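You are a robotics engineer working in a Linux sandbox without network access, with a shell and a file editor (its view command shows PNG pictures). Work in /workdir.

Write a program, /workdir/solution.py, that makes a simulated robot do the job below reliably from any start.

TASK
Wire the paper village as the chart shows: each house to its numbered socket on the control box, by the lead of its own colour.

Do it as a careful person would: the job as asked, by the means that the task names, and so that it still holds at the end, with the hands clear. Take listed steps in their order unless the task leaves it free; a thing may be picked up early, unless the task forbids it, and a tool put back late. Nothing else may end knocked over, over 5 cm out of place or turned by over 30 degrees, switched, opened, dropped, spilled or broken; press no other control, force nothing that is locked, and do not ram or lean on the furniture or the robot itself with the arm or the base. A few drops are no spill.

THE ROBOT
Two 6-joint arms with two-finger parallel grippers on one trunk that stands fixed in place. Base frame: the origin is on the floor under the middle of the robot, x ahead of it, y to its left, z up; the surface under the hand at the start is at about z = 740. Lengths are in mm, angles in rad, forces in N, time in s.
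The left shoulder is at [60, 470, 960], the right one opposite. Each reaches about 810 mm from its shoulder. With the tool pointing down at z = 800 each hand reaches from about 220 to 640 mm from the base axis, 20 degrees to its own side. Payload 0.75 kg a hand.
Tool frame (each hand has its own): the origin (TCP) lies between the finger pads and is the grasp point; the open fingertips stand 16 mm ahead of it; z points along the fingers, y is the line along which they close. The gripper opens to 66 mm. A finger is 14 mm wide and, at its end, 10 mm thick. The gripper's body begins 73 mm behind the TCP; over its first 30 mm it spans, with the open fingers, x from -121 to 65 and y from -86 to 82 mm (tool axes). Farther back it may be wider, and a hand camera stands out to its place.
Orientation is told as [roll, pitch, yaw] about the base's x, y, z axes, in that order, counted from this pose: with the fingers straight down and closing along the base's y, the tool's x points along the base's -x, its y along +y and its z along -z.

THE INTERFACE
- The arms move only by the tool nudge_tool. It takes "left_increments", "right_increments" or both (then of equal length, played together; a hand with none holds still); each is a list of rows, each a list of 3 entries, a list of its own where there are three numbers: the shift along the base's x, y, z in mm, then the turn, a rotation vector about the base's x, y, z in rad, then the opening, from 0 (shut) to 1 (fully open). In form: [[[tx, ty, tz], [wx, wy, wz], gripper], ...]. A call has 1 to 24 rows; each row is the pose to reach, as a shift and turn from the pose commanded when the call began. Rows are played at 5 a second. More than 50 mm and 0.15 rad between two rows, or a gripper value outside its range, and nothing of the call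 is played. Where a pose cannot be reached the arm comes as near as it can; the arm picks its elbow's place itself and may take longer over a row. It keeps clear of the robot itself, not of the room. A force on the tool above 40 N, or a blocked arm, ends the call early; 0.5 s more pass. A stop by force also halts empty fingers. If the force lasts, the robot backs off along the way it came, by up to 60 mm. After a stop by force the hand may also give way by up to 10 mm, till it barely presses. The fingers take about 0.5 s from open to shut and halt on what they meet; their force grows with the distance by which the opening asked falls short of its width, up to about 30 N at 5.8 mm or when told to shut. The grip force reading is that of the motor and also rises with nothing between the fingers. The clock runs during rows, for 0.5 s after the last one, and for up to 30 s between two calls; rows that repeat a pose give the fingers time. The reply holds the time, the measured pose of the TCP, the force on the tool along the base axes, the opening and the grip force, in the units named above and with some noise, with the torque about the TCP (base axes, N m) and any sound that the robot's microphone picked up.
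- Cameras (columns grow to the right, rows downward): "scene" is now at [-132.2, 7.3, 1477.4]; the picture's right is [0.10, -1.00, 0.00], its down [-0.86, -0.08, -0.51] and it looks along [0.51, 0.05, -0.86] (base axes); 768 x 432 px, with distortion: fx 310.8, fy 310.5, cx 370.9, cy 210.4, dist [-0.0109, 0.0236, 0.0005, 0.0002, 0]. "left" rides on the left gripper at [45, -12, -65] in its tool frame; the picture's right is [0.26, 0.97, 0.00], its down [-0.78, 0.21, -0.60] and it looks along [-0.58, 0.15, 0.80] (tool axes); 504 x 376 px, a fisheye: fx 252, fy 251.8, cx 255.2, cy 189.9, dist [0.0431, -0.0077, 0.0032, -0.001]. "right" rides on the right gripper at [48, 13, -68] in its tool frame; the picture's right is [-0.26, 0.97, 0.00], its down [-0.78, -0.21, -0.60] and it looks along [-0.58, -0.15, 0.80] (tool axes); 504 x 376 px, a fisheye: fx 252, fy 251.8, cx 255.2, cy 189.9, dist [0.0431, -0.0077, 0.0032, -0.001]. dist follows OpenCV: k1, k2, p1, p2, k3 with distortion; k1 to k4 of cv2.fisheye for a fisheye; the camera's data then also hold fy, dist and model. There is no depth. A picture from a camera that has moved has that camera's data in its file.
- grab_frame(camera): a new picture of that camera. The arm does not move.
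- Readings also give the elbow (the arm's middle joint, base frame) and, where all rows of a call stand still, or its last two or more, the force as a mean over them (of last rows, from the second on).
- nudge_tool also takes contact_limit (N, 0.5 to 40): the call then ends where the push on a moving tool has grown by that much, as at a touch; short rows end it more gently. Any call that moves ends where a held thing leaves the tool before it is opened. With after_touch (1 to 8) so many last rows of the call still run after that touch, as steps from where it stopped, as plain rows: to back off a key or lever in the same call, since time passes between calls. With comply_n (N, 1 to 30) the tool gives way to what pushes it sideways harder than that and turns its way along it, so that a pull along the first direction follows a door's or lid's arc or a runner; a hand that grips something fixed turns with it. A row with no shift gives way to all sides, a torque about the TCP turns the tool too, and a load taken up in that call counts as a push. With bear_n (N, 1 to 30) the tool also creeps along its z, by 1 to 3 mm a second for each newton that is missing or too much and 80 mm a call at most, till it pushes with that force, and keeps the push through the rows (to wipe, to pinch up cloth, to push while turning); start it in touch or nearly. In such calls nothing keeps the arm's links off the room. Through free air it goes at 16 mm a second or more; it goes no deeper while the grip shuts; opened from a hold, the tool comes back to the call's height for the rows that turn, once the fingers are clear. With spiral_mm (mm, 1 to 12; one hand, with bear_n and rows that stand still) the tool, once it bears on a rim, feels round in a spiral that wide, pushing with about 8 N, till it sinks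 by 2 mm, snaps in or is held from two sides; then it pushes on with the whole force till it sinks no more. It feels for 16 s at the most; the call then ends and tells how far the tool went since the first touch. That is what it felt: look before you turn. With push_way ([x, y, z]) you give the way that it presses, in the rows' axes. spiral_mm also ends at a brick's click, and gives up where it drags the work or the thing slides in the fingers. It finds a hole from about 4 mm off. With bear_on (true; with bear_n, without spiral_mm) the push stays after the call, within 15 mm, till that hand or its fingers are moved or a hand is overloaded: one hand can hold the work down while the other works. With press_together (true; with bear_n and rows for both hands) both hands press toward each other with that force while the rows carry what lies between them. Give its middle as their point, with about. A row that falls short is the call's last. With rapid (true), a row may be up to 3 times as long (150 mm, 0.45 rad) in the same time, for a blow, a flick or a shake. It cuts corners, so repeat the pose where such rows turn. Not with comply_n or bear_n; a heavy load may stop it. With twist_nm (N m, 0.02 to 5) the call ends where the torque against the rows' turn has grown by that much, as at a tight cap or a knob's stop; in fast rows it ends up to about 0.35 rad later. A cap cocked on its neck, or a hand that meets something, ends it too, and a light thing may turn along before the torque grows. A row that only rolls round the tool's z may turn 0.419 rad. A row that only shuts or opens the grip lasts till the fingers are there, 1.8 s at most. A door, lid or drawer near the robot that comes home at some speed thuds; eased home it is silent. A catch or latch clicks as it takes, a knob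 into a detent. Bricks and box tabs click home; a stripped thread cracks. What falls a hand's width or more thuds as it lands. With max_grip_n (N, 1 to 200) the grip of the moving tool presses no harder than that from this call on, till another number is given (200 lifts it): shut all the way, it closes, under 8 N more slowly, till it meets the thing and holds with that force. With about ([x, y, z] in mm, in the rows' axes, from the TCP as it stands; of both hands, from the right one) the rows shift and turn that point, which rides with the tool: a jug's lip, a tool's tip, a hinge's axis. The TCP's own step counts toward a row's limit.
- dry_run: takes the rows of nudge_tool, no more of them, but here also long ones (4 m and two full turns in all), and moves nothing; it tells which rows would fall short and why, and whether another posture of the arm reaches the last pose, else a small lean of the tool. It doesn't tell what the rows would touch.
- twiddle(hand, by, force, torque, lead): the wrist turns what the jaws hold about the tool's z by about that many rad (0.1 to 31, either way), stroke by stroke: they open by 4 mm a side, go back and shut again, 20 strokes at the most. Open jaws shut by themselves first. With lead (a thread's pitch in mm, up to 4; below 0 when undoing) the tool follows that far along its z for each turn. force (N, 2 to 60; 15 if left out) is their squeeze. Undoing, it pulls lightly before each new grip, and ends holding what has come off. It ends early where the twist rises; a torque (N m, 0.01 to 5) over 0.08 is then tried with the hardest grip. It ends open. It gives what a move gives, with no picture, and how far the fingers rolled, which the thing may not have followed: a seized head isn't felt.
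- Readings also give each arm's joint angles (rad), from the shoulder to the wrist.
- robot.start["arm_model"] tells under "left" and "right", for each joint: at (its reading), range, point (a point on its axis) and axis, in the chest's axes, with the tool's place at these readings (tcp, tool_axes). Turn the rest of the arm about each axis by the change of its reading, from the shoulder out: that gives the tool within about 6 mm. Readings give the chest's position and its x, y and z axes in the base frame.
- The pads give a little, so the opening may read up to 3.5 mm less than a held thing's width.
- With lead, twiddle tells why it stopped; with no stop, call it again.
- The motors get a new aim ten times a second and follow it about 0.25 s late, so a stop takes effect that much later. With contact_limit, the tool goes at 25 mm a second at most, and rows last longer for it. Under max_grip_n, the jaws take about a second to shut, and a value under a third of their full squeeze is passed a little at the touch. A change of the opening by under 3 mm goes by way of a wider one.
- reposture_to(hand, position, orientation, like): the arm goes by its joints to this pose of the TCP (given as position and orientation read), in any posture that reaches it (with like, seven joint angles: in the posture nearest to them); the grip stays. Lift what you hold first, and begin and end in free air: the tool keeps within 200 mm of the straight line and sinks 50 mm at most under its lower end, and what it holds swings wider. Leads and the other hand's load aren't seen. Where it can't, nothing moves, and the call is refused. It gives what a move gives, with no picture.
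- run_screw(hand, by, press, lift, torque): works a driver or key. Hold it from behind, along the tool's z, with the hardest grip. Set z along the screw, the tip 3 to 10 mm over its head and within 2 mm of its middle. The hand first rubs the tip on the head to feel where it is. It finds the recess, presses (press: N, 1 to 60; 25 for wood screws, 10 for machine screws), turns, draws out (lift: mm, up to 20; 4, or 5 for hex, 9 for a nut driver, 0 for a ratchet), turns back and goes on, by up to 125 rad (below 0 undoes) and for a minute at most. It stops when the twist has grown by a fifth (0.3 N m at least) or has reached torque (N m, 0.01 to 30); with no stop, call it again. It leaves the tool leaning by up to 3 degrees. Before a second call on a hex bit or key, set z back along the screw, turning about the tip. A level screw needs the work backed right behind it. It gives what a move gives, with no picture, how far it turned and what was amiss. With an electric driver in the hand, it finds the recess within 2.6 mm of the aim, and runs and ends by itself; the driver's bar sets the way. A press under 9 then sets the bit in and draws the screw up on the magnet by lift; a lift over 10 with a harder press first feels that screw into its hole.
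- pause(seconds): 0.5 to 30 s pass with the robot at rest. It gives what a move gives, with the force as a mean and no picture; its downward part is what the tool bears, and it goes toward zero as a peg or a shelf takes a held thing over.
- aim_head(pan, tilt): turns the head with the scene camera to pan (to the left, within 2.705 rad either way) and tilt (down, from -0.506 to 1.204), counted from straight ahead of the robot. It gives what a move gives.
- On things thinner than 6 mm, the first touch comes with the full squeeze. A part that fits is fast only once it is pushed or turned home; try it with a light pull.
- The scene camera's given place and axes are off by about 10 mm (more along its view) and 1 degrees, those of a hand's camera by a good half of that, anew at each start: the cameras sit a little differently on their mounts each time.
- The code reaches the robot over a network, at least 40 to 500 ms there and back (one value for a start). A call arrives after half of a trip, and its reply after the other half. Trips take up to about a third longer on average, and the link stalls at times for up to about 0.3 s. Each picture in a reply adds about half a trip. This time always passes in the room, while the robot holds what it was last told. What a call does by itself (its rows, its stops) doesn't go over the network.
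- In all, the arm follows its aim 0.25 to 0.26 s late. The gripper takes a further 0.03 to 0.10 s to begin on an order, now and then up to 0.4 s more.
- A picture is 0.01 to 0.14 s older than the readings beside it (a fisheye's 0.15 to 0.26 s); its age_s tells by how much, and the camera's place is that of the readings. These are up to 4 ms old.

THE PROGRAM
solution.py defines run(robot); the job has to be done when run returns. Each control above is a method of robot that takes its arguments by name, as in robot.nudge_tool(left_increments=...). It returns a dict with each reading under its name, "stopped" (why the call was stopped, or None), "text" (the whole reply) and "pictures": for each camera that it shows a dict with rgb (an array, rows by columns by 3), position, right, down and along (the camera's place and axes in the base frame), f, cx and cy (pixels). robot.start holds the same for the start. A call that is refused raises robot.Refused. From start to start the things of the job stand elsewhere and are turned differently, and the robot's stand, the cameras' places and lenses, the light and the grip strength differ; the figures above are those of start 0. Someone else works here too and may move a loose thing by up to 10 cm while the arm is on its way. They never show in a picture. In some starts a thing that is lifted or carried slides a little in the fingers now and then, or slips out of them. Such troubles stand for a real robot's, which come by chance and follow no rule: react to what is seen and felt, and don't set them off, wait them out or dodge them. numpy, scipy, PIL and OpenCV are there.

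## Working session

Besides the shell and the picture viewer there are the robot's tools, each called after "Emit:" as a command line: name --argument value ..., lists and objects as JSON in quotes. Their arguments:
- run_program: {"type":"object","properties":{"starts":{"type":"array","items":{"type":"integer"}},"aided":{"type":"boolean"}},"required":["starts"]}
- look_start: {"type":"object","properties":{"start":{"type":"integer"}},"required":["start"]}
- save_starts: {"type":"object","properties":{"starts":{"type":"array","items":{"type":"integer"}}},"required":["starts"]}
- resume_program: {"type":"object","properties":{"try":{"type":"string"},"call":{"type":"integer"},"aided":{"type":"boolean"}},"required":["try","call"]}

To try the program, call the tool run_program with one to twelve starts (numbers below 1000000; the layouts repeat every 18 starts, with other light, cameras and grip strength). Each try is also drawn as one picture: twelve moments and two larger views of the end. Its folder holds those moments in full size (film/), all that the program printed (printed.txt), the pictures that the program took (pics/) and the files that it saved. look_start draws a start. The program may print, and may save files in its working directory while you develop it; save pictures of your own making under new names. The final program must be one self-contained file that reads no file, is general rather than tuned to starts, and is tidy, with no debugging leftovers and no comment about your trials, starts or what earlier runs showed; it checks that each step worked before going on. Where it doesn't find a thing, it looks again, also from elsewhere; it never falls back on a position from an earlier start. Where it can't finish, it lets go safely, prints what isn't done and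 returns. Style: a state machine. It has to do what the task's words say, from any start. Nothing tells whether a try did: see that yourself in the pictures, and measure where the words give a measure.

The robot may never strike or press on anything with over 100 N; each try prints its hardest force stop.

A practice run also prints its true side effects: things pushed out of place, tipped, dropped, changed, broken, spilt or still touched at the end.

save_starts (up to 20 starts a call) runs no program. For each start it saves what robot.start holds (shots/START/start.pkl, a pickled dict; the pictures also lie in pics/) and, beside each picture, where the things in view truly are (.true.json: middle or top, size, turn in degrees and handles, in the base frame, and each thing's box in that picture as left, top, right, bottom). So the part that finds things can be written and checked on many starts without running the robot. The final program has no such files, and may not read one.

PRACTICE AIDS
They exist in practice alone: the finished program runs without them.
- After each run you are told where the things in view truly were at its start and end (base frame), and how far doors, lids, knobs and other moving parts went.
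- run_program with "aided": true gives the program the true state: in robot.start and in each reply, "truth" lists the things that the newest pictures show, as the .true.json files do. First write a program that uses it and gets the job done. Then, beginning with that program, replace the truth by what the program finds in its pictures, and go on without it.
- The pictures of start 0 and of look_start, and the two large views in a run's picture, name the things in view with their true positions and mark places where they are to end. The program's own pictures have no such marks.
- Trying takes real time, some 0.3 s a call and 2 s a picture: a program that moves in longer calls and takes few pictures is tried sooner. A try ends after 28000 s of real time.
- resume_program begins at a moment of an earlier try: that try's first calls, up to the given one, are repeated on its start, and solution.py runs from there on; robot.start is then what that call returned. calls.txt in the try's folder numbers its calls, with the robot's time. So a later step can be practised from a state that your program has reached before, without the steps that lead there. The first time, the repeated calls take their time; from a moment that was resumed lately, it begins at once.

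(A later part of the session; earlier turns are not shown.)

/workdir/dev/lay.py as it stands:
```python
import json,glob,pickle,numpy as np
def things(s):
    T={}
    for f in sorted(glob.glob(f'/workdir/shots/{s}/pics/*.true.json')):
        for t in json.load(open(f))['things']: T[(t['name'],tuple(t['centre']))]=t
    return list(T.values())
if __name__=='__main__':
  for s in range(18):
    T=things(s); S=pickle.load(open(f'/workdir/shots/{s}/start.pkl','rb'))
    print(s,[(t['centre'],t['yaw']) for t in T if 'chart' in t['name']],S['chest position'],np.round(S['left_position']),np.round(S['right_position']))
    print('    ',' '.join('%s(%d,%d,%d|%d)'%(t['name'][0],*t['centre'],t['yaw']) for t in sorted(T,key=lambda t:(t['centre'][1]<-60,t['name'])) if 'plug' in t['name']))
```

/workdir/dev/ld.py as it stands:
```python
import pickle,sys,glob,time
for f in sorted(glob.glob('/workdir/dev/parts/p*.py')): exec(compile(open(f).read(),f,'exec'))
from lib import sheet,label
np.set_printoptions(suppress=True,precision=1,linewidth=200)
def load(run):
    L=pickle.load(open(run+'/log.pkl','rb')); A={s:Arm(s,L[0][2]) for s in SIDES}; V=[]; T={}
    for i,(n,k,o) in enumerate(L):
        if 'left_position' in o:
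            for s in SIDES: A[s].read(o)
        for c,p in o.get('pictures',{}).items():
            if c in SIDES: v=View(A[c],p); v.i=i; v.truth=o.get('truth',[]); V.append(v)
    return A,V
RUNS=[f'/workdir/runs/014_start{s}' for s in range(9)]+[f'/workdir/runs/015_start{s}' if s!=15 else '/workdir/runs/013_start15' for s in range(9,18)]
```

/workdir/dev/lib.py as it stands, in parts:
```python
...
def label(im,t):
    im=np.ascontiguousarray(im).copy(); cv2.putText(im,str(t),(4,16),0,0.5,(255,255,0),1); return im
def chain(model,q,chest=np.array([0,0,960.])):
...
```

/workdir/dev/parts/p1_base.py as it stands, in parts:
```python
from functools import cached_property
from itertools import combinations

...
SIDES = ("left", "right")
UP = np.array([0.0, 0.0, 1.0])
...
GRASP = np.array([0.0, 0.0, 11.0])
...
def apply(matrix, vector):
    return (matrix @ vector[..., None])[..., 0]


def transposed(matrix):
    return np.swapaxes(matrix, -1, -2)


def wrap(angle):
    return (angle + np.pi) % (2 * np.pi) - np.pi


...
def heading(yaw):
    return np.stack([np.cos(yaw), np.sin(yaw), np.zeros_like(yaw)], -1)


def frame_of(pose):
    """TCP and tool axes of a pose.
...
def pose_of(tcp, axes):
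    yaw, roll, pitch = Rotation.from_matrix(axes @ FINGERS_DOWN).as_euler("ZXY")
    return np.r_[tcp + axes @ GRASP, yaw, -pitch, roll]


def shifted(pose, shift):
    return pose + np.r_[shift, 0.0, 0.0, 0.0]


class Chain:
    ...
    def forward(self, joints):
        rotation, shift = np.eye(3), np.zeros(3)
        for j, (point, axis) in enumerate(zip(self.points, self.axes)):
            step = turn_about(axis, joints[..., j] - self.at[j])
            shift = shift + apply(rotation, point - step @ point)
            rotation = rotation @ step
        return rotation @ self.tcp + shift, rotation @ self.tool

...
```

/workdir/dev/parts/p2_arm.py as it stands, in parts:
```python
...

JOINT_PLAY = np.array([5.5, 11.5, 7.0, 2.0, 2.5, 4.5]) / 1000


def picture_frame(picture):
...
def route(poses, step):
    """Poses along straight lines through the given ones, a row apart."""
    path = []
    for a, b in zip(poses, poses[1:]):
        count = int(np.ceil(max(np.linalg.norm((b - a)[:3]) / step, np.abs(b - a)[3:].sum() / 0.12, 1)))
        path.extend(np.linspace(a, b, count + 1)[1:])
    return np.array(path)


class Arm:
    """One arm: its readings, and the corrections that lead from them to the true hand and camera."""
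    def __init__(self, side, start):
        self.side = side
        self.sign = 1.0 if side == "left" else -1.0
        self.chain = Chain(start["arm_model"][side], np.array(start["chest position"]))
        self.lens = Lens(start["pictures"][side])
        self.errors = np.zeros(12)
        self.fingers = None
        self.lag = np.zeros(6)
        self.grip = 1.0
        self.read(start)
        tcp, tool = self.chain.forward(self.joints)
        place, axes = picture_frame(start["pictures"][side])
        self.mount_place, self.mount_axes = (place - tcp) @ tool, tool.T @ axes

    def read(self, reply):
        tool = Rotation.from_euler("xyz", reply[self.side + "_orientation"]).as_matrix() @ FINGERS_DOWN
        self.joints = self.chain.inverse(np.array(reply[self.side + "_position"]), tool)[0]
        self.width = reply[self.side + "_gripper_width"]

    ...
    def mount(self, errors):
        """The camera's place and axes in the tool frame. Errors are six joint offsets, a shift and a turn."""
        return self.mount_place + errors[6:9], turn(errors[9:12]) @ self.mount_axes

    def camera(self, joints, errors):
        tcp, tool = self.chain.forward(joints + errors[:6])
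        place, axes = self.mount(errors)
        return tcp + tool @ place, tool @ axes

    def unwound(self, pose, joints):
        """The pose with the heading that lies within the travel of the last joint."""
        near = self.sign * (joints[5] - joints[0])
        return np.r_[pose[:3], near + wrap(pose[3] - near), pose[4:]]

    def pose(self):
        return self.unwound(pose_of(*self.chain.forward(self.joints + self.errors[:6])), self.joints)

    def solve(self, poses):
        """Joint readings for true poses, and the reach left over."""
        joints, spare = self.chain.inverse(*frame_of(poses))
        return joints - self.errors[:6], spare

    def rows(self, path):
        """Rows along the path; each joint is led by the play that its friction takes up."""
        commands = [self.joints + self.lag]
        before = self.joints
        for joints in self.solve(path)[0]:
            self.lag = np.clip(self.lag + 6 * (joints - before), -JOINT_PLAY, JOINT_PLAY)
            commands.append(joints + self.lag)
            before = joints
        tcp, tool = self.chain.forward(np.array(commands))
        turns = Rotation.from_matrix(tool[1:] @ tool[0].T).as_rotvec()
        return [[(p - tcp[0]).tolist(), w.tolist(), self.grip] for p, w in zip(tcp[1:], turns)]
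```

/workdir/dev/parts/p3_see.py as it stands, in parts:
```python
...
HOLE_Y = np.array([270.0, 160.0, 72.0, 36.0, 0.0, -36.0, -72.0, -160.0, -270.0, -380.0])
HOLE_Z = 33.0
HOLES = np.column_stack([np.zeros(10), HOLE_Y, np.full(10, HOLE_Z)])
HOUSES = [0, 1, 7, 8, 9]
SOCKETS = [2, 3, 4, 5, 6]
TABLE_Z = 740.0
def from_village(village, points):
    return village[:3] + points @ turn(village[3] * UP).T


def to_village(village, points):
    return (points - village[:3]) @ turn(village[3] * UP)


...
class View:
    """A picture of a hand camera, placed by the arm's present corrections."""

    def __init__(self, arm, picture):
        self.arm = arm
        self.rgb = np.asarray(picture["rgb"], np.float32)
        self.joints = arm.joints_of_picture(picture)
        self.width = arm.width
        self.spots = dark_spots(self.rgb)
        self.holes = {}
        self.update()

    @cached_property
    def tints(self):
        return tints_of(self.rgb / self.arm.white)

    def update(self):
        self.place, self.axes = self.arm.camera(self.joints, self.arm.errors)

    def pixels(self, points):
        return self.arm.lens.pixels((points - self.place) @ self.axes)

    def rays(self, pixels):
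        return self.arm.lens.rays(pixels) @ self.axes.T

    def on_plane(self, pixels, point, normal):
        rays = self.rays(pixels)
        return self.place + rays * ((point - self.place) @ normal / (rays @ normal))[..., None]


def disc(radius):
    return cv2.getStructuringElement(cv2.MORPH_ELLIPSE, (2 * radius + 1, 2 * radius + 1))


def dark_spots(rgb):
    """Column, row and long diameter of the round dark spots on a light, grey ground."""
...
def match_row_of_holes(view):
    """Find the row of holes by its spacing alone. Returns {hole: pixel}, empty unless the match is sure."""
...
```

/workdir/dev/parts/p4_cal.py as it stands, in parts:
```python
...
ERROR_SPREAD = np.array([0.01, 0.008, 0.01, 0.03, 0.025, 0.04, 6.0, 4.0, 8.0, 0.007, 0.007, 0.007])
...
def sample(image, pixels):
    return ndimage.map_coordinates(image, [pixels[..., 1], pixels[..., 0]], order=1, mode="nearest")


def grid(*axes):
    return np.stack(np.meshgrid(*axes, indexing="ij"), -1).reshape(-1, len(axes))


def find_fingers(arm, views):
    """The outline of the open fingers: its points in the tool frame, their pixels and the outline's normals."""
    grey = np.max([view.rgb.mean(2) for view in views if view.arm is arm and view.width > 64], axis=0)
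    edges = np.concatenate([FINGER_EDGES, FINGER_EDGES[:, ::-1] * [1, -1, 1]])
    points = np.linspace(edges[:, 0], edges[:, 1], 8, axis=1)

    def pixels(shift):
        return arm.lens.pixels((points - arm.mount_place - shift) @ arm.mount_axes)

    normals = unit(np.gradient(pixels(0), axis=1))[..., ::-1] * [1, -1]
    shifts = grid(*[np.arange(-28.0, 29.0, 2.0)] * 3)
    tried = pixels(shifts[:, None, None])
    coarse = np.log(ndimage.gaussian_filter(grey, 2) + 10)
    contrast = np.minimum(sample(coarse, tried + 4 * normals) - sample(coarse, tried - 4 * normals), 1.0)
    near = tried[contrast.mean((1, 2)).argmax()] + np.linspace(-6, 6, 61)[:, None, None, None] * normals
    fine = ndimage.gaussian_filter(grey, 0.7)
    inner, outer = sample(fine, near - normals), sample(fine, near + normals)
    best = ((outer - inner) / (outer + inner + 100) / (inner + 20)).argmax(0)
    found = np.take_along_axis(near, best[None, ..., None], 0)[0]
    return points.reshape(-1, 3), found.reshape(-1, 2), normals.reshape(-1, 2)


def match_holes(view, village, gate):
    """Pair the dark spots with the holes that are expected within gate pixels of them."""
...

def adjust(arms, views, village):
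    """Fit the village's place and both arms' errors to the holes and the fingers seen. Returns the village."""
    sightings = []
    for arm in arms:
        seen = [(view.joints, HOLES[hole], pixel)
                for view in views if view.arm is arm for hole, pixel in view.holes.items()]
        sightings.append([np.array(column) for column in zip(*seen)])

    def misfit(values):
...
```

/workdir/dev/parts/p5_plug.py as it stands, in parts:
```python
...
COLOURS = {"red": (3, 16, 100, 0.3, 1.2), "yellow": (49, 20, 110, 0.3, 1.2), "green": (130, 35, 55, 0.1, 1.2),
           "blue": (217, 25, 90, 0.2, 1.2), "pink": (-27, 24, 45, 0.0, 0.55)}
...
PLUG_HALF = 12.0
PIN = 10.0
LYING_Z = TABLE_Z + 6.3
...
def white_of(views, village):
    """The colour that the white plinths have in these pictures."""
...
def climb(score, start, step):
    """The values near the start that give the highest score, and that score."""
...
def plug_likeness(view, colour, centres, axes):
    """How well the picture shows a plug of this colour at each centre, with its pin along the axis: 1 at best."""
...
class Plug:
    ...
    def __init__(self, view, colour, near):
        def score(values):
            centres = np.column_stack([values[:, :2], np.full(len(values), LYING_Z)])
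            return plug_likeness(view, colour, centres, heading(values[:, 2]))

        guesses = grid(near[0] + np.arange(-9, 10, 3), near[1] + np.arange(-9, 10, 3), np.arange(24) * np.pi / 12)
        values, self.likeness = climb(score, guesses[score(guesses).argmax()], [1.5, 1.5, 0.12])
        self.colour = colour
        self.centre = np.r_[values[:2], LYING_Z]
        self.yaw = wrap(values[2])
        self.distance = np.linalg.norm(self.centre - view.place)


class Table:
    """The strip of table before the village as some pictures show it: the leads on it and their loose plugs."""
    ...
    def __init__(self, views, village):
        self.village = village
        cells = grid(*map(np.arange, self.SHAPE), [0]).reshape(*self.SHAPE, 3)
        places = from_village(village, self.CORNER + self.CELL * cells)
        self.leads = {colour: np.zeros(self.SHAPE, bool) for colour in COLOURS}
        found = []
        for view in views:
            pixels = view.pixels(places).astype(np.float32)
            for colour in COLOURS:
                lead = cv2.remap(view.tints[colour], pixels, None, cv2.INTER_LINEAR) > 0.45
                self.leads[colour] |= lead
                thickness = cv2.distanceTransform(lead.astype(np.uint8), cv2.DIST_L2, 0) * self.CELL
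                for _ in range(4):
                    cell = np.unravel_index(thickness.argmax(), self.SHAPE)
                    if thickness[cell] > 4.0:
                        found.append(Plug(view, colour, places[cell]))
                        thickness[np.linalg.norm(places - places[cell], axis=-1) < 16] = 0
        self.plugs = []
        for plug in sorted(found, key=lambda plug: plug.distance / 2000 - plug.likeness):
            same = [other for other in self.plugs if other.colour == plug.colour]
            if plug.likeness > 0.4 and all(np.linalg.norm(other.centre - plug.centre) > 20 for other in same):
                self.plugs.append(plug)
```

```bash
cd /workdir/dev; python - <<'E'
import re
s=open('parts/p2_arm.py').read()
s=s.replace('''        self.fingers = None
''','''        self.fingers = None
        self.sightings = []
        self.white = np.ones(3)
''')
s=s.replace("self.grip = 1.0","self.opening = FULL_OPENING").replace("w.tolist(), self.grip]","w.tolist(), self.opening / FULL_OPENING]")
s=s.replace("JOINT_PLAY = np.array([5.5, 11.5, 7.0, 2.0, 2.5, 4.5]) / 1000","JOINT_PLAY = np.array([5.5, 11.5, 7.0, 2.0, 2.5, 4.5]) / 1000\nSAG = 9.0\nFULL_OPENING = 66.0")
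s=s.replace("/ 0.12, 1)","/ 0.11, 1)")
s=s.replace('''    def unwound(self, pose, joints):
        """The pose with the heading that lies within the travel of the last joint."""
        near = self.sign * (joints[5] - joints[0])
        return np.r_[pose[:3], near + wrap(pose[3] - near), pose[4:]]

    def pose(self):
        return self.unwound(pose_of(*self.chain.forward(self.joints + self.errors[:6])), self.joints)
''','''    def unwound(self, pose):
        """The pose with the heading that lies within the travel of the last joint."""
        joints = self.solve(pose)[0]
        near = self.sign * (joints[5] - joints[0])
        return np.r_[pose[:3], near + wrap(pose[3] - near), pose[4:]]

    def frame(self):
        return self.chain.forward(self.joints + self.errors[:6])

    def pose(self):
        return self.unwound(pose_of(*self.frame()))
''')
s=s.replace('''    def rows(self, path):''','''    def reaches(self, poses):
        joints, spare = self.solve(poses)
        within = (joints > self.chain.range[:, 0] + 0.06) & (joints < self.chain.range[:, 1] - 0.06)
        return within.all(-1) & (joints[..., 4] > 0.25) & (spare > 12)

    def note_stop(self):
        """A stop makes the measured pose the commanded one, from which the arm would sag."""
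        self.lag = self.solve(shifted(self.pose(), -SAG * UP))[0] - self.joints

    def rows(self, path):''')
open('parts/p2_arm.py','w').write(s)

s=open('parts/p4_cal.py').read()
i=s.index('def adjust')
s=s[:i]+'''def adjust(arms, village):
    """Fit the village's place and the arms' errors to the holes and the fingers seen. Returns the village."""
    sightings = [[np.array(column) for column in zip(*arm.sightings)] for arm in arms]

    def misfit(values):
        parts = [[(values[2] - TABLE_Z) / 0.2]]
        for arm, errors, seen in zip(arms, values[4:].reshape(-1, 12), sightings):
            points, pixels, normals = arm.fingers
            place, axes = arm.mount(errors)
            parts.append(((arm.lens.pixels((points - place) @ axes) - pixels) * normals).sum(1) / 0.6)
            parts.append(errors / ERROR_SPREAD)
            if seen:
                joints, holes, pixels = seen
                place, axes = arm.camera(joints, errors)
                rays = apply(transposed(axes), from_village(values[:4], HOLES[holes]) - place)
                parts.append((arm.lens.pixels(rays) - pixels).ravel() / 0.4)
        return np.concatenate(parts)

    values = np.concatenate([village] + [arm.errors for arm in arms])
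    scale = np.concatenate([[5, 5, 5, 0.02]] + [ERROR_SPREAD] * len(arms))
    values = least_squares(misfit, values, loss="soft_l1", f_scale=2.0, x_scale=scale, ftol=1e-4).x
    for arm, errors in zip(arms, values[4:].reshape(-1, 12)):
        arm.errors = errors
    return values[:4]


def calibrate(arms, views, village):
    """Match the holes in these pictures ever more tightly, and fit everything to them. Returns the village."""
    for arm in arms:
        arm.fingers = find_fingers(arm, views)
    for gate in (None, 40, 20, 8):
        for arm in arms:
            arm.sightings = []
        for view in views:
            if gate:
                view.holes = match_holes(view, village, gate)
            view.note_holes()
        village = adjust(arms, village)
        for view in views:
            view.update()
    return village
'''
s=s.replace(" if view.arm is arm and view.width > 64]"," if view.arm is arm]")
open('parts/p4_cal.py','w').write(s)

s=open('parts/p3_see.py').read()
s=s.replace("        self.width = arm.width\n        self.spots = dark_spots(self.rgb)\n","")
s=s.replace('''    @cached_property
    def tints''','''    @cached_property
    def spots(self):
        return dark_spots(self.rgb)

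    @cached_property
    def tints''')
s=s.replace('''    def pixels(self, points):
        return self.arm.lens.pixels((points''','''    def note_holes(self):
        self.arm.sightings += [(self.joints, hole, pixel) for hole, pixel in self.holes.items()]

    def pixels(self, points):
        return self.arm.lens.pixels((points''')
open('parts/p3_see.py','w').write(s)

s=open('parts/p5_plug.py').read()
s=s.replace("np.arange(-9, 10, 3), near[1] + np.arange(-9, 10, 3), np.arange(24) * np.pi / 12)","np.arange(-8, 9, 4), near[1] + np.arange(-8, 9, 4), np.arange(16) * np.pi / 8)").replace("[1.5, 1.5, 0.12]","[2, 2, 0.2]")
s=s.replace("thickness[cell] > 4.0","thickness[cell] > 4.6").replace("plug.likeness > 0.4 and","plug.likeness > 0.47 and")
s+='''
    def room_at(self, colour, points):
        """The distance from these points to the nearest lead of another colour."""
        others = np.any([lead for name, lead in self.leads.items() if name != colour], axis=0)
        room = cv2.distanceTransform((~others).astype(np.uint8), cv2.DIST_L2, 3) * self.CELL
        return sample(room, (to_village(self.village, points) - self.CORNER)[..., 1::-1] / self.CELL)


class Hold:
    """How a plug lies in the fingers: its centre in the tool frame and the fingers' lean toward its pin."""

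    def __init__(self, view, colour, lean):
        tcp, tool = view.arm.chain.forward(view.joints + view.arm.errors[:6])
        spread = np.array([10.0, 1.0, 1.5, 0.12])

        def place(values):
            leans = lean + values[:, 3]
            axes = np.column_stack([-np.cos(leans), np.zeros(len(leans)), np.sin(leans)])
            across = np.array([0.0, 1.0, 0.0])
            return GRASP + values[:, :1] * axes + values[:, 1:2] * across + values[:, 2:3] * np.cross(axes, across), axes

        def score(values):
            centres, axes = place(values)
            likeness = plug_likeness(view, colour, tcp + centres @ tool.T, axes @ tool.T)
            return likeness - 0.005 * ((values / spread) ** 2).sum(1)

        guesses = grid(np.arange(-14, 17, 2), [0], [-3, 0, 3], np.radians(np.arange(-24, 25, 8)))
        self.offsets, self.likeness = climb(score, guesses[score(guesses).argmax()], [1, 0.5, 1, 0.06])
        self.centre = place(self.offsets[None])[0][0]
        self.lean = lean + self.offsets[3]

    def is_sound(self):
        return self.likeness > 0.35 and -4 < self.offsets[0] < 11 and abs(self.offsets[3]) < np.radians(14)


def seat_of(view, village, hole, colour):
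    """How much a plug of this colour shows in the hole, and by how many mm it stands out from its seat."""
    gaps = np.arange(-4.0, 12.0, 0.5)
    tried = grid(-PLUG_HALF - gaps, [-1, 0, 1], [0])
    likeness = plug_likeness(view, colour, from_village(village, HOLES[hole] + tried),
                             heading(np.full(len(tried), village[3])))
    return likeness.max(), -PLUG_HALF - tried[likeness.argmax(), 0]
'''
open('parts/p5_plug.py','w').write(s)
E
cat > parts/p6_chart.py <<'E'


# ---------------------------------------------------------------- what goes where

def house_colours(views, village):
    """The colour of each house from left to right, or None where one doesn't show clearly."""
    front = np.vstack([grid([0], np.linspace(-35, 35, 8), [16]), grid([15], np.linspace(-30, 30, 8), [30])])
    scores = np.zeros((len(HOUSES), len(COLOURS)))
    for view in views:
        for row, hole in enumerate(HOUSES):
            if hole in view.holes:
                pixels = view.pixels(from_village(village, HOLES[hole] + front))
                scores[row] += [sample(tint, pixels).mean() for tint in view.tints.values()]
    rows, columns = linear_sum_assignment(scores, maximize=True)
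    if scores[rows, columns].min() < 0.25 or (scores.argmax(1) != columns).any():
        return None
    return [list(COLOURS)[column] for column in columns]


def chart_colours(view, village):
    """The colours of the chart's lines where they end on its dark strip, over 1 to 5, or None where hidden."""
    grey = view.rgb.max(2)
    ring = np.linspace(0, 2 * np.pi, 16, endpoint=False)
    ring = np.column_stack([np.cos(ring), np.sin(ring)])
    behind = from_village(village, np.array([250.0, 0.0, 0.0]))
    dots = []
    for colour, tint in view.tints.items():
        radius = cv2.distanceTransform((tint > 0.45).astype(np.uint8), cv2.DIST_L2, 0)
        labels, count = ndimage.label((radius == cv2.dilate(radius, disc(5))) & (radius > 2.1) & (radius < 8))
        found = []
        for row, column in ndimage.center_of_mass(radius, labels, range(1, count + 1)):
            pixel = np.array([column, row])
            around = pixel + (sample(radius, pixel[None]) + 3) * ring
            place = view.on_plane(pixel, behind, heading(village[3]))
            plain = sample(tint, around) < 0.3
            dark = plain & (sample(grey, around) < 0.6 * np.percentile(sample(grey, pixel + 14 * ring), 90))
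            if place[2] > TABLE_Z + 50 and plain.mean() > 0.7 and dark.mean() > 0.3:
                found.append((-dark.mean(), place[1], place[2], colour))
        dots.append([dot[1:] for dot in sorted(found)[:4]])
    for row in product(*dots):
        row = sorted(row, reverse=True)
        steps = np.diff([dot[:2] for dot in row], axis=0)
        across, down = np.abs(steps.mean(0))
        if 25 < across < 80 and down < 0.3 * across and np.abs(steps - steps.mean(0)).max() < 0.2 * across:
            return [dot[2] for dot in row]
    return None
E
cat > parts/p7_room.py <<'E'


# ---------------------------------------------------------------- room to move

TABLE_EDGE = 200.0
STAND_BLOCKS = [[[-300, -900, 0], [172, 900, 835]], [[-300, -900, 0], [900, -625, 2000]],
                [[0, 400, 0], [130, 540, 1010]], [[0, -540, 0], [130, -400, 1010]]]
VILLAGE_BLOCKS = ([[[-3, -450, 0], [130, 340, 12]], [[0, -425, 0], [110, 315, 52]], [[0, -102, 0], [110, 102, 66]]]
                  + [[[8, y - 46, 0], [100, y + 46, 147]] for y in HOLE_Y[HOUSES]]
                  + [[[45, y - 20, 0], [85, y + 20, 170]] for y in HOLE_Y[HOUSES]])
HAND_BODY = np.vstack([grid([-22, 30], np.linspace(-84, 84, 9), [-73, -103]),
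                       grid([50, 67], [-28, 28], [-70, -88]),
                       grid([-40, 0, 40], [-40, 40], [-150, -200]),
                       [[x, y, z] for x, z in ((-55, -108), (-97, -98), (-120, -112), (-117, -127)) for y in (-21, 21)]])
BODY_MARGIN = 5.0


def hand_points(opening):
    """Points on the hand's surface in the tool frame; those of the fingers come first."""
    fingers = [[sx * (7 + 0.33 * back), sy * (opening / 2 + 4 + 0.4 * back), 16 - back]
               for back in (0, 12, 28, 50) for sx in (-1, 1) for sy in (-1, 1)]
    return np.vstack([fingers, HAND_BODY]), np.r_[np.zeros(len(fingers)), np.full(len(HAND_BODY), BODY_MARGIN)]


def distance_to(blocks, points):
    low, high = np.transpose(blocks, (1, 0, 2))
    return np.maximum(low - points[..., None, :], points[..., None, :] - high).max(-1).min(-1)


class Room:
    """What the hands have to keep clear of: the village with its seated plugs, the table and the robot's stand."""

    def __init__(self, village, seated):
        self.village = village
        self.blocks = VILLAGE_BLOCKS + [[HOLES[hole] - [34, 7, 7], HOLES[hole] + [0, 7, 7]] for hole in seated]

    def clearance(self, poses, opening):
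        tcp, tool = frame_of(poses)
        points, margins = hand_points(opening)
        points = tcp[..., None, :] + points @ transposed(tool)
        distance = np.minimum(distance_to(self.blocks, to_village(self.village, points)),
                              distance_to(STAND_BLOCKS, points))
        over_table = np.where(margins > 0, points[..., 2] - TABLE_Z - 10, np.inf)
        return (np.minimum(distance, over_table) - margins).min(-1)

    def allows(self, arm, poses, opening):
        return arm.reaches(poses) & (self.clearance(poses, opening) > 0)

    def way(self, arm, goal):
        """The corners of the best way from the hand's pose to the goal, over the leads; None if there is none."""
        start, goal = arm.pose(), arm.unwound(goal)
        opening = max(arm.opening, arm.width)
        middle = (self.village[0] + TABLE_EDGE) / 2
        allowed = min(0, self.clearance(np.array([start, goal]), opening).min()) - 2
        best, least = None, np.inf
        for height, pull_start, pull_goal in product((795, 830, 880, 950), (0, 0.6), (0, 0.6)):
            corners = [np.r_[end[0] + pull * (middle - end[0]), end[1], max(end[2], height), end[3:]]
                       for end, pull in ((start, pull_start), (goal, pull_goal))]
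            poses = route([start, *corners, goal], 15)
            clearance = self.clearance(poses, opening)
            cost = len(poses) + 0.3 * np.maximum(25 - clearance, 0).sum() + 20 * (~arm.reaches(poses)).sum()
            if clearance.min() > allowed and cost < least:
                best, least = [*corners, goal], cost
        return best


# ---------------------------------------------------------------- poses for picking and plugging

PICK_OPENING = 25.0
HOVER = 45.0
BEHIND_CENTRE = 2.0
STANCES = np.radians(grid(np.arange(5, 36, 5), np.arange(-35, 36, 5)))
ROLLS = np.radians([0, -5, 5, -10, 10, -15, 15, -20, 20, -25, 25, -30, 30])


def pick_pose(centre, yaw, stance, opening, above):
    """The pose with the fingers astride a lying plug, so many mm above where their tips meet the table."""
    lean, roll = np.moveaxis(stance, -1, 0)
    yaw = yaw + np.zeros_like(lean)
    depth = (5 * np.cos(lean) + 7 * np.sin(lean)) * np.cos(roll) + (opening / 2 + 3) * np.abs(np.sin(roll))
    rise = depth - (LYING_Z - TABLE_Z) + above
    upward = UP - np.tan(roll)[..., None] * heading(yaw + np.pi / 2)
    point = centre - BEHIND_CENTRE * heading(yaw) + rise[..., None] * upward
    return np.concatenate([point, np.stack([yaw, lean, roll], -1)], -1)


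def can_pick(room, arm, centre, yaw, stance):
    return np.all([room.allows(arm, pick_pose(centre, yaw, stance, PICK_OPENING, above), PICK_OPENING)
                   for above in (0, HOVER)], axis=0)


def plug_pose(village, hole, held_at, lean, roll, gap, drop=0.0):
    """The pose that brings the held plug in line with the hole, so many mm short of its seat and below it."""
    centre = from_village(village, HOLES[hole] - [PLUG_HALF + gap, 0, drop])
    pose = np.r_[centre, village[3], lean, roll]
    return shifted(pose, frame_of(pose)[1] @ (GRASP - held_at))


def roll_for(room, arm, hole, held_at, lean):
    """The least roll with which the arm can seat the plug, or None."""
    poses = np.array([[plug_pose(room.village, hole, held_at, lean, roll, gap) for gap in (0, 30)] for roll in ROLLS])
    possible = room.allows(arm, poses, 20).all(1)
    return ROLLS[possible.argmax()] if possible.any() else None


def usual_hold(lean):
    return GRASP + BEHIND_CENTRE * np.array([-np.cos(lean), 0.0, np.sin(lean)])


def stance_cost(stance):
    lean, roll = np.degrees(np.moveaxis(stance, -1, 0))
    return ((lean - 25) / 10) ** 2 + (roll / 8) ** 2


def room_for_fingers(table, colour, centres, yaws):
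    """The least distance from where the fingers and the plug would be to a lead of another colour."""
    along, across = grid([-9, -2, 5], [-13, -6, 0, 6, 13]).T[..., None]
    points = centres[..., None, :] + along * heading(yaws)[..., None, :] + across * heading(yaws + np.pi / 2)[..., None, :]
    return table.room_at(colour, points).min(-1)


class Step:
    """The best way for one arm to pick up a plug for a hole: straight to it, or only to a better place."""

    def __init__(self, room, arm, plug, hole):
        self.arm, self.plug, self.hole = arm, plug, hole
        costs = np.where(can_pick(room, arm, plug.centre, plug.yaw, STANCES), stance_cost(STANCES), np.inf)
        detour = np.full(len(STANCES), 20.0)
        for lean in np.unique(STANCES[np.isfinite(costs), 0]):
            roll = roll_for(room, arm, hole, usual_hold(lean), lean)
            if roll is not None:
                detour[STANCES[:, 0] == lean] = (np.degrees(roll) / 12) ** 2
        best = (costs + detour).argmin()
        self.stance, self.cost, self.direct = STANCES[best], costs[best] + detour[best], detour[best] < 20

    def pose(self, opening, above):
        return pick_pose(self.plug.centre, self.plug.yaw, self.stance, opening, above)
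E
cat > parts/p8_job.py <<'E'


# ---------------------------------------------------------------- the job

LEAD_LENGTH = 490.0
MOST_PICKS = 40
ROW_LIMIT = 24


def degrees_pose(x, y, z, yaw, lean, roll):
    return np.r_[x, y, z, np.radians([yaw, lean, roll])]


class Hindered(Exception):
    """A motion was stopped, or there is no way for it."""


class Wiring:
    """The state machine. Each state is a method that returns the next state, or None at the end."""

    def __init__(self, robot):
        self.robot = robot
        self.arms = [Arm(side, robot.start) for side in SIDES]
        self.views = [View(arm, robot.start["pictures"][arm.side]) for arm in self.arms]
        self.village = None
        self.wanted = {}
        self.seated = set()
        self.heard = set()
        self.setbacks = Counter()
        self.picks = 0
        self.table = self.step = self.hold = None

    def run(self):
        state = self.find_village
        while state:
            try:
                state = state()
            except (Hindered, self.robot.Refused) as trouble:
                print("hindered:", trouble)
                state = self.recover

    # ------------------------------------------------------------ moving and looking

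    @property
    def room(self):
        return Room(self.village, self.seated)

    def play(self, paths, **options):
        """One call for these arms' paths. Returns why it was stopped, or None."""
        reply = self.robot.nudge_tool(**{arm.side + "_increments": arm.rows(path) for arm, path in paths.items()},
                                      **options)
        self.heard.update(re.findall(r"snap|pop", " ".join(re.findall(r"heard:.*", reply["text"]))))
        for arm in self.arms:
            arm.read(reply)
            if reply["stopped"] and arm in paths:
                arm.note_stop()
        return reply["stopped"]

    def move(self, corners, pace=35):
        """Move these arms together, each through its corners, by at most pace mm a row."""
        paths = {arm: route([arm.pose(), *map(arm.unwound, poses)], pace) for arm, poses in corners.items()}
        rows = np.arange(max(map(len, paths.values())) + 1)
        for part in np.array_split(rows, -(-len(rows) // ROW_LIMIT)):
            stopped = self.play({arm: path[np.minimum(part, len(path) - 1)] for arm, path in paths.items()})
            if stopped:
                raise Hindered(stopped)

    def travel(self, goals, pace=35):
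        ways = {arm: self.room.way(arm, goal) for arm, goal in goals.items()}
        if any(way is None for way in ways.values()):
            raise Hindered("no free way")
        self.move(ways, pace)

    def settle(self, arm, pose, tolerance):
        for _ in range(4):
            if np.abs(arm.pose() - pose)[:3].max() < tolerance:
                break
            self.move({arm: [pose]}, 15)

    def set_fingers(self, arm, opening, pose):
        arm.opening = opening
        self.move({arm: [pose, pose]}, 10)

    def look(self, arm):
        return View(arm, self.robot.grab_frame(camera=arm.side)["pictures"][arm.side])

    def look_and_adjust(self, arm):
        view = self.look(arm)
        view.holes = match_holes(view, self.village, 12)
        view.note_holes()
        if view.holes:
            self.village = adjust(self.arms, self.village)
            view.update()
        return view

    def beside(self, x, y, *rest):
        """For both arms, poses mirrored about the middle of the row of houses; x and y count from there."""
        z, yaw, lean, roll = rest
        middle = np.array([0.0, HOLE_Y[[0, -1]].mean(), 0.0])
        return {arm: degrees_pose(*from_village(self.village, middle + [x, arm.sign * y, z - TABLE_Z]),
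                                  arm.sign * yaw, lean, arm.sign * roll) for arm in self.arms}

    def perches(self):
        return {arm: degrees_pose(400, arm.sign * 270 - 30, 1000, 0, -22, 0) for arm in self.arms}

    def holding(self):
        return self.step is not None and self.step.arm.opening == 0 and self.step.arm.width > 8

    def setback(self, what):
        print(f"{self.step.plug.colour} plug: {what}")
        self.setbacks[self.step.plug.colour] += 1

    # ------------------------------------------------------------ states: getting to know the scene

    def find_village(self):
        for x, y, z, lean in ((400, 0, 990, 55), (360, 0, 900, 40), (330, -70, 920, 35), (330, 70, 920, 35)):
            self.move({arm: [degrees_pose(x, y + arm.sign * 130 - 30, z, 0, lean, 0)] for arm in self.arms})
            for arm in self.arms:
                view = self.look(arm)
                view.holes = match_row_of_holes(view)
                self.views.append(view)
            if z < 950 and all(any(view.holes for view in self.views if view.arm is arm) for arm in self.arms):
                break
        best = max(self.views, key=lambda view: len(view.holes))
        if not best.holes:
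            return self.finish
        places = best.on_plane(np.array(list(best.holes.values())), (TABLE_Z + HOLE_Z) * UP, UP)
        guess = np.r_[(places - HOLES[list(best.holes)]).mean(0), 0.0]
        self.village = calibrate(self.arms, self.views, guess)
        return self.measure_arms

    def measure_arms(self):
        for place in ((-110, 260, 850, -30, 35, 0), (-110, 190, 830, 40, 25, -15), (-110, 250, 815, 70, 12, -20),
                      (-130, 270, 900, 0, 5, 10)):
            self.travel(self.beside(*place))
            self.views += [self.look(arm) for arm in self.arms]
        self.village = calibrate(self.arms, self.views, self.village)
        for arm in self.arms:
            if len(arm.sightings) < 10:
                return self.finish
            arm.white = white_of([view for view in self.views if view.arm is arm], self.village)
        return self.read_chart

    def read_chart(self):
        for place in (None, (-90, 130, 1010, 0, 60, 0), (-60, 240, 1040, -15, 50, 0), (-130, 170, 960, 15, 55, 0)):
            if place:
                self.travel(self.beside(*place))
                self.views += [self.look_and_adjust(arm) for arm in self.arms]
            houses = house_colours(self.views, self.village)
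            readings = Counter(tuple(row) for row in (chart_colours(view, self.village) for view in self.views) if row)
            if houses and readings:
                sockets = readings.most_common(1)[0][0]
                self.wanted = dict(zip(HOUSES + SOCKETS, houses + list(sockets)))
                print("houses:", *houses, "- sockets 1 to 5:", *sockets)
                self.views = []
                return self.look_over_table
        return self.finish

    # ------------------------------------------------------------ states: one plug

    def look_over_table(self):
        self.step = None
        if "pop" in self.heard or len(self.seated) == len(HOLES):
            return self.inspect
        if self.picks >= MOST_PICKS:
            return self.finish
        loose = Counter(colour for hole, colour in self.wanted.items() if hole not in self.seated)
        views = []
        for goals in (self.perches(), self.beside(-100, 130, 950, 0, -8, 0), self.beside(-90, 340, 940, 0, -12, 0),
                      self.beside(-170, 220, 940, 0, -10, 0)):
            self.travel({arm: goal for arm, goal in goals.items() if np.abs(arm.pose() - goal).max() > 15})
            views += [self.look(arm) for arm in self.arms]
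            self.table = Table(views, self.village)
            if self.choose_step(loose):
                return self.approach
        self.setbacks["search"] += 1
        return self.inspect if self.setbacks["search"] < 3 else self.finish

    def choose_step(self, loose):
        """Prefer easy picks, leads near the village or begun already, and moves that drag no other plug."""
        room, least = self.room, np.inf
        for colour, count in loose.items():
            plugs = [plug for plug in self.table.plugs if plug.colour == colour and not self.is_seated(plug)][:count]
            holes = [hole for hole in self.wanted if self.wanted[hole] == colour and hole not in self.seated]
            places = dict(zip(holes, from_village(self.village, HOLES[holes])))
            for plug, hole in product(plugs, holes):
                cost = np.linalg.norm(plug.centre - places[hole]) / 40 + 4 * self.setbacks[colour]
                cost += 2.5 * max(0, 7 - room_for_fingers(self.table, colour, plug.centre, np.array(plug.yaw)))
                cost += (self.village[0] - plug.centre[0]) / 12 + 10 * (count - len(plugs))
                for other, other_hole in product(set(plugs) - {plug}, set(holes) - {hole}):
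                    cost += np.linalg.norm(other.centre - places[other_hole]) / 40
                    cost += max(0, np.linalg.norm(other.centre - places[hole]) - LEAD_LENGTH) / 5
                for arm in self.arms:
                    if cost < least:
                        step = Step(room, arm, plug, hole)
                        if cost + step.cost < least:
                            self.step, least = step, cost + step.cost
        return self.step

    def is_seated(self, plug):
        """Whether what was taken for a lying plug is a seated one, seen from above."""
        x, y, _ = to_village(self.village, plug.centre)
        return x > -16

    def approach(self):
        arm, colour = self.step.arm, self.step.plug.colour
        self.picks += 1
        self.travel({other: perch for other, perch in self.perches().items()
                     if other is not arm and np.abs(other.pose() - perch).max() > 15})
        arm.opening = PICK_OPENING
        for _ in range(3):
            hover, expected = self.step.pose(PICK_OPENING, HOVER), self.step.plug
            self.travel({arm: hover})
            plugs = [plug for plug in Table([self.look_and_adjust(arm)], self.village).plugs
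                     if plug.colour == colour and np.linalg.norm(plug.centre - expected.centre) < 130]
            if not plugs:
                break
            plug = min(plugs, key=lambda plug: np.linalg.norm(plug.centre - expected.centre))
            self.step = Step(self.room, arm, plug, self.step.hole)
            if np.isinf(self.step.cost):
                break
            if np.linalg.norm(plug.centre - expected.centre) < 20 and abs(wrap(plug.yaw - expected.yaw)) < 0.3:
                return self.grasp
        self.setback("not found where it can be picked up")
        return self.look_over_table

    def grasp(self):
        step, arm = self.step, self.step.arm
        self.move({arm: [step.pose(PICK_OPENING, 25), step.pose(PICK_OPENING, 10)]}, 15)
        self.settle(arm, step.pose(PICK_OPENING, 10), 1.5)
        self.move({arm: [step.pose(PICK_OPENING, -1)]}, 6)
        self.set_fingers(arm, 16, step.pose(16, -1.5))
        self.set_fingers(arm, 0, step.pose(12, -1.5))
        if self.holding():
            self.hold = Hold(self.look(arm), step.plug.colour, step.stance[0])
            if self.hold.likeness > 0.3:
                self.move({arm: [step.pose(12, HOVER)]}, 15)
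                return self.carry if step.direct and self.hold.is_sound() else self.lay_down
        self.setback("not gripped")
        self.set_fingers(arm, PICK_OPENING, step.pose(PICK_OPENING, 2))
        self.move({arm: [step.pose(PICK_OPENING, HOVER)]}, 15)
        return self.look_over_table

    def pose_at_hole(self, gap, drop=0.0):
        roll = roll_for(self.room, self.step.arm, self.step.hole, self.hold.centre, self.hold.lean)
        if roll is None:
            raise Hindered("the hole can't be reached with this grip")
        return plug_pose(self.village, self.step.hole, self.hold.centre, self.hold.lean, roll, gap, drop)

    def carry(self):
        self.travel({self.step.arm: self.pose_at_hole(PIN + 20, 5)}, 25)
        return self.insert

    def insert(self):
        step, arm = self.step, self.step.arm
        for _ in range(3):
            self.settle(arm, self.pose_at_hole(PIN + 20, 5), 4)
            self.hold = Hold(self.look_and_adjust(arm), step.plug.colour, self.hold.lean)
            if not self.holding() or not self.hold.is_sound():
                break
            self.move({arm: [self.pose_at_hole(PIN + 9)]}, 10)
            self.settle(arm, self.pose_at_hole(PIN + 2), 1.0)
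            self.heard.discard("snap")
            self.play({arm: np.array([arm.pose()] * 6)}, bear_n=16, spiral_mm=4,
                      push_way=heading(self.village[3]).tolist())
            if "snap" in self.heard:
                return self.let_go
            self.move({arm: [shifted(arm.pose(), -18 * heading(self.village[3]))]}, 8)
        self.setback("didn't go in")
        return self.lay_down if self.holding() else self.recover

    def let_go(self):
        step, arm = self.step, self.step.arm
        self.set_fingers(arm, 21, arm.pose())
        self.move({arm: [shifted(arm.pose(), -35 * arm.frame()[1][:, 2])]}, 12)
        likeness, gap = seat_of(self.look(arm), self.village, step.hole, step.plug.colour)
        if likeness > 0.3:
            self.seated.add(step.hole)
        else:
            self.setback("didn't stay in")
        return self.look_over_table

    def lay_down(self):
        """Lay the held plug on a free place from which it is easy to pick up for its hole."""
        step, arm, room = self.step, self.step.arm, self.room
        colour, lean = step.plug.colour, self.hold.lean
        spots = grid(np.arange(TABLE_EDGE + 50, self.village[0] - 60, 10), np.arange(-420, 330, 30), [LYING_Z],
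                     np.radians([-60, -30, 0, 30, 60]))
        centres, yaws = spots[:, :3], spots[:, 3]
        costs = np.linalg.norm(centres - arm.pose()[:3], axis=1) / 40 + np.abs(wrap(yaws - arm.pose()[3]))
        costs += 1.5 * np.maximum(12 - room_for_fingers(self.table, colour, centres, yaws), 0)
        for hole in self.seated:
            if self.wanted[hole] == colour:
                costs[np.linalg.norm(centres - from_village(self.village, HOLES[hole]), axis=1) > 420] = np.inf
        usual = np.radians([25, 0])
        takers = [other for other in self.arms if roll_for(room, other, step.hole, usual_hold(usual[0]), usual[0]) is not None]
        for i in np.argsort(costs)[:np.isfinite(costs).sum()]:
            stance = np.array([lean, 0.0])
            if (any(can_pick(room, other, centres[i], yaws[i], usual) for other in takers)
                    and can_pick(room, arm, centres[i], yaws[i], stance)):
                break
        else:
            raise Hindered("no place to lay the plug down")
        self.travel({arm: pick_pose(centres[i] - 15 * heading(yaws[i]), yaws[i], stance, 12, HOVER)}, 25)
        self.move({arm: [pick_pose(centres[i], yaws[i], stance, 12, 1)]}, 10)
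        self.set_fingers(arm, PICK_OPENING, arm.pose())
        self.move({arm: [pick_pose(centres[i], yaws[i], stance, PICK_OPENING, HOVER)]}, 15)
        return self.look_over_table

    # ------------------------------------------------------------ states: troubles and the end

    def recover(self):
        self.setbacks["hindered"] += 1
        if self.setbacks["hindered"] > 12 or not self.wanted:
            return self.finish
        if self.step:
            self.setbacks[self.step.plug.colour] += 1
            arm = self.step.arm
            self.set_fingers(arm, PICK_OPENING, arm.pose())
            self.move({arm: [shifted(arm.pose(), -30 * arm.frame()[1][:, 2])]}, 12)
        return self.look_over_table

    def inspect(self):
        self.heard.clear()
        views = []
        for y in (290, 130):
            self.travel(self.beside(-30, y, 930, 0, 0, 0))
            views += [self.look(arm) for arm in self.arms]
        self.seated = set()
        for hole, colour in self.wanted.items():
            likeness, gap = max(seat_of(view, self.village, hole, colour) for view in views)
            if likeness > 0.3 and gap < 5:
                self.seated.add(hole)
        return self.finish if len(self.seated) == len(HOLES) else self.look_over_table

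    def finish(self):
        if self.village is not None:
            self.travel(self.perches())
        print("seated:", sorted(self.seated))
        return None


def run(robot):
    Wiring(robot).run()
E
sed -i 's/^from functools import cached_property/import re\nfrom collections import Counter\nfrom functools import cached_property/; s/^from itertools import combinations/from itertools import combinations, product/' parts/p1_base.py
sed -i 's/^        paths = {arm: route(\[arm.pose/        if not corners:\n            return\n&/' parts/p8_job.py
cat > rec.py <<'E'
import pickle,numpy as np
def strip(o):
    o=dict(o)
    if 'pictures' in o: o['pictures']={c:{k:v for k,v in p.items() if k!='rgb'} for c,p in o['pictures'].items()}
    return o
class Rec:
    """Development wrapper: logs every call (pictures are in pics/)."""
    def __init__(s,r): s._r=r; s.start=r.start; s.Refused=r.Refused; s.log=[('start',{},strip(r.start))]; s.last=r.start; s.notes=[]
    def __getattr__(s,n):
        f=getattr(s._r,n)
        def g(**k):
            try: o=f(**k)
            except s.Refused as e:
                s.log.append((n,k,{'refused':str(e)})); raise
            s.log.append((n,k,strip(o)))
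            if 'left_position' in o: s.last=o
            return o
        return g
    def save(s): pickle.dump(s.log,open('log.pkl','wb'))
E
cat > trace.py <<'E'

# ---- development trace (not part of the final program)
import sys,time,pickle,traceback; sys.path.insert(0,'/workdir/dev')
from rec import Rec
np.set_printoptions(suppress=True,precision=1,linewidth=200)
def run(robot):
    r=Rec(robot); job=Wiring(r); f=open('trace.txt','w'); snaps=[]
    D=np.array([1,1,1,57.3,57.3,57.3])
    def T(*a): print('%d t%.0f'%(len(r.log)-1,r.last['time']),*a,file=f,flush=True)
    g=globals(); oprint=print
    def truth(c):
        tr=r.log[-1][2].get('truth',[]); return [(t['centre'],t['yaw'],t.get('tilt')) for t in tr if t['name']==c+' plug']
    def state(n):
        o=getattr(job,n)
        def w():
            s=job.step
            T('==',n,'' if not s or n=='look_over_table' else '%s %s hole %d %s yaw %.0f L%.2f stance %s cost %.1f %s'%(s.arm.side,s.plug.colour,s.hole,s.plug.centre[:2],np.degrees(s.plug.yaw),s.plug.likeness,np.degrees(s.stance),s.cost,'' if s.direct else 'DETOUR'),'cpu %.0f'%time.process_time())
            snaps.append((len(r.log)-1,n,None if job.village is None else job.village.copy(),[a.errors.copy() for a in job.arms],[a.white for a in job.arms],set(job.seated)))
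            if n=='read_chart': T(job.village*[1,1,1,57.3],[(len(a.sightings),a.errors*np.r_[[57.3]*6,1,1,1,[57.3]*3]) for a in job.arms])
            if n=='approach': T('   plugs',' '.join('%s(%d,%d|%d %.2f)'%(p.colour[0],*p.centre[:2],np.degrees(p.yaw),p.likeness) for p in job.table.plugs))
            return o()
        setattr(job,n,w)
    for n in 'find_village measure_arms read_chart look_over_table approach grasp carry insert let_go lay_down recover inspect finish'.split(): state(n)
    oplay=job.play
    def play(paths,**k):
        before={a:a.pose() for a in paths}; s=oplay(paths,**k); o=r.last
        for a,p in paths.items():
            e=a.pose()-p[-1]; e[3:]=wrap(e[3:])
            T('  ',a.side[0],len(p),p[-1]*D,'e',e*D,'F',np.array(o.get(a.side+'_mean force',o[a.side+'_wrist_force'])),'w',a.width,*[l for l in o['text'].split('\n') if not l.startswith(('left_','right_','chest','head ','time','left j','right j'))])
        return s
    job.play=play
    oh=Hold.__init__
    def hi(s,v,c,l): oh(s,v,c,l); T('   hold',s.offsets*[1,1,1,57.3],'L%.2f'%s.likeness,'holes',list(map(int,v.holes)),truth(c))
    Hold.__init__=hi
    os_=seat_of
    def so(v,vil,h,c):
        x=os_(v,vil,h,c)
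        if x[0]>.2 or job.step: T('   seat',h,c,'L%.2f gap %.1f'%x,truth(c))
        return x
    g['seat_of']=so
    def pr(*a,**k):
        if 'file' in k: return oprint(*a,**k)
        oprint(len(r.log)-1,*a); T('!!',*a)
    g['print']=pr
    try: job.run()
    except Exception: print(traceback.format_exc()[-900:])
    finally: r.save(); pickle.dump(snaps,open('snaps.pkl','wb')); print('picks',job.picks,'t',r.last['time'],'cpu %.0f'%time.process_time())
E
cat > build.sh <<'E'
#!/bin/sh
cd /workdir/dev; cat parts/p*.py > /workdir/solution.py
[ "$1" = final ] || cat trace.py >> /workdir/solution.py
python -m py_compile /workdir/solution.py
E
chmod +x build.sh; ./build.sh; wc -l ../solution.py; python -m pyflakes ../solution.py 2>&1 | head
```

```text
1183 ../solution.py
python3.13: No module named pyflakes
```

```bash
cd /workdir/dev; wc -l parts/*; cat > t10.py <<'E'
from ld import *
from lay import things
C=pickle.load(open('cal.pkl','rb'))
W=dict(zip(HOUSES+SOCKETS,'red yellow blue green pink yellow green pink red blue'.split()))
class P: pass
for k,(A,V,vil) in enumerate(C):
    room=Room(vil,set()); j=Wiring.__new__(Wiring); j.village=vil; j.arms=list(A.values()); s=''; t0=time.time()
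    for pl in [(-110, 260, 850, -30, 35, 0), (-110, 190, 830, 40, 25, -15), (-110, 250, 815, 70, 12, -20),(-130, 270, 900, 0, 5, 10),(-90, 130, 1010, 0, 60, 0), (-60, 240, 1040, -15, 50, 0), (-130, 170, 960, 15, 55, 0),(-100, 130, 950, 0, -8, 0),(-90, 340, 940, 0, -12, 0),(-170, 220, 940, 0, -10, 0),(-30, 290, 930, 0, 0, 0),(-30, 130, 930, 0, 0, 0),None]:
        for a,p in (j.beside(*pl) if pl else j.perches()).items():
            if not a.reaches(p) or room.clearance(p,66)<15: s+=' %s%s:%d,%d'%(a.side[0],pl,a.reaches(p),room.clearance(p,66))
    if s: print('   ',s)
    s=''
    for t in things(k):
        if 'plug' not in t['name']: continue
        p=P(); p.colour=t['name'].split()[0]; p.centre=np.r_[t['centre'][:2],LYING_Z]; left=t['centre'][1]>-60; p.yaw=np.radians(t['yaw']+(90 if left else -90))
        h=sorted(h for h in W if W[h]==p.colour)[0 if left else 1]
        st=min((Step(room,a,p,h) for a in j.arms),key=lambda s:s.cost)
        if st.cost>.5: s+=' %s%d(d%d):%s%d,%d|%.0f'%(p.colour[0],h,-to_village(vil,p.centre)[0],st.arm.side[0],*np.round(np.degrees(st.stance)),st.cost)
    print(k,'%.1f'%(time.time()-t0),s)
E
python t10.py
```

```text
  132 parts/p1_base.py
   98 parts/p2_arm.py
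  118 parts/p3_see.py
   99 parts/p4_cal.py
  160 parts/p5_plug.py
   46 parts/p6_chart.py
  137 parts/p7_room.py
  346 parts/p8_job.py
 1136 total
     l(-110, 260, 850, -30, 35, 0):0,70 r(-110, 260, 850, -30, 35, 0):0,73Traceback (most recent call last):
  File "/workdir/dev/t10.py", line 17, in <module>
    st=min((Step(room,a,p,h) for a in j.arms),key=lambda s:s.cost)
  File "/workdir/dev/t10.py", line 17, in <genexpr>
    st=min((Step(room,a,p,h) for a in j.arms),key=lambda s:s.cost)
            ~~~~^^^^^^^^^^^^
  File "/workdir/dev/parts/p7_room.py", line 130, in __init__
    roll = roll_for(room, arm, hole, usual_hold(lean), lean)
  File "/workdir/dev/parts/p7_room.py", line 102, in roll_for
    possible = room.allows(arm, poses, 20).all(1)
               ~~~~~~~~~~~^^^^^^^^^^^^^^^^
  File "/workdir/dev/parts/p7_room.py", line 47, in allows
    return arm.reaches(poses) & (self.clearance(poses, opening) > 0)
           ~~~~~~~~~~~^^^^^^^
  File "/workdir/dev/parts/p2_arm.py", line 80, in reaches
    joints, spare = self.solve(poses)
                    ~~~~~~~~~~^^^^^^^
  File "/workdir/dev/parts/p2_arm.py", line 76, in solve
    joints, spare = self.chain.inverse(*frame_of(poses))
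                                        ~~~~~~~~^^^^^^^
  File "/workdir/dev/parts/p1_base.py", line 60, in frame_of
    axes = Rotation.from_euler("ZXY", pose[..., [3, 5, 4]] * [1, 1, -1]).as_matrix() @ FINGERS_DOWN
           ~~~~~~~~~~~~~~~~~~~^^^^^^^^^^^^^^^^^^^^^^^^^^^^^^^^^^^^^^^^^^
  File "scipy/spatial/transform/_rotation.pyx", line 1428, in scipy.spatial.transform._rotation.Rotation.from_euler
  File "scipy/spatial/transform/_rotation.pyx", line 541, in scipy.spatial.transform._rotation._format_angles
ValueError: Expected `angles` to be at most 2-dimensional with width equal to number of axes specified, got (13, 2, 3) for shape
```

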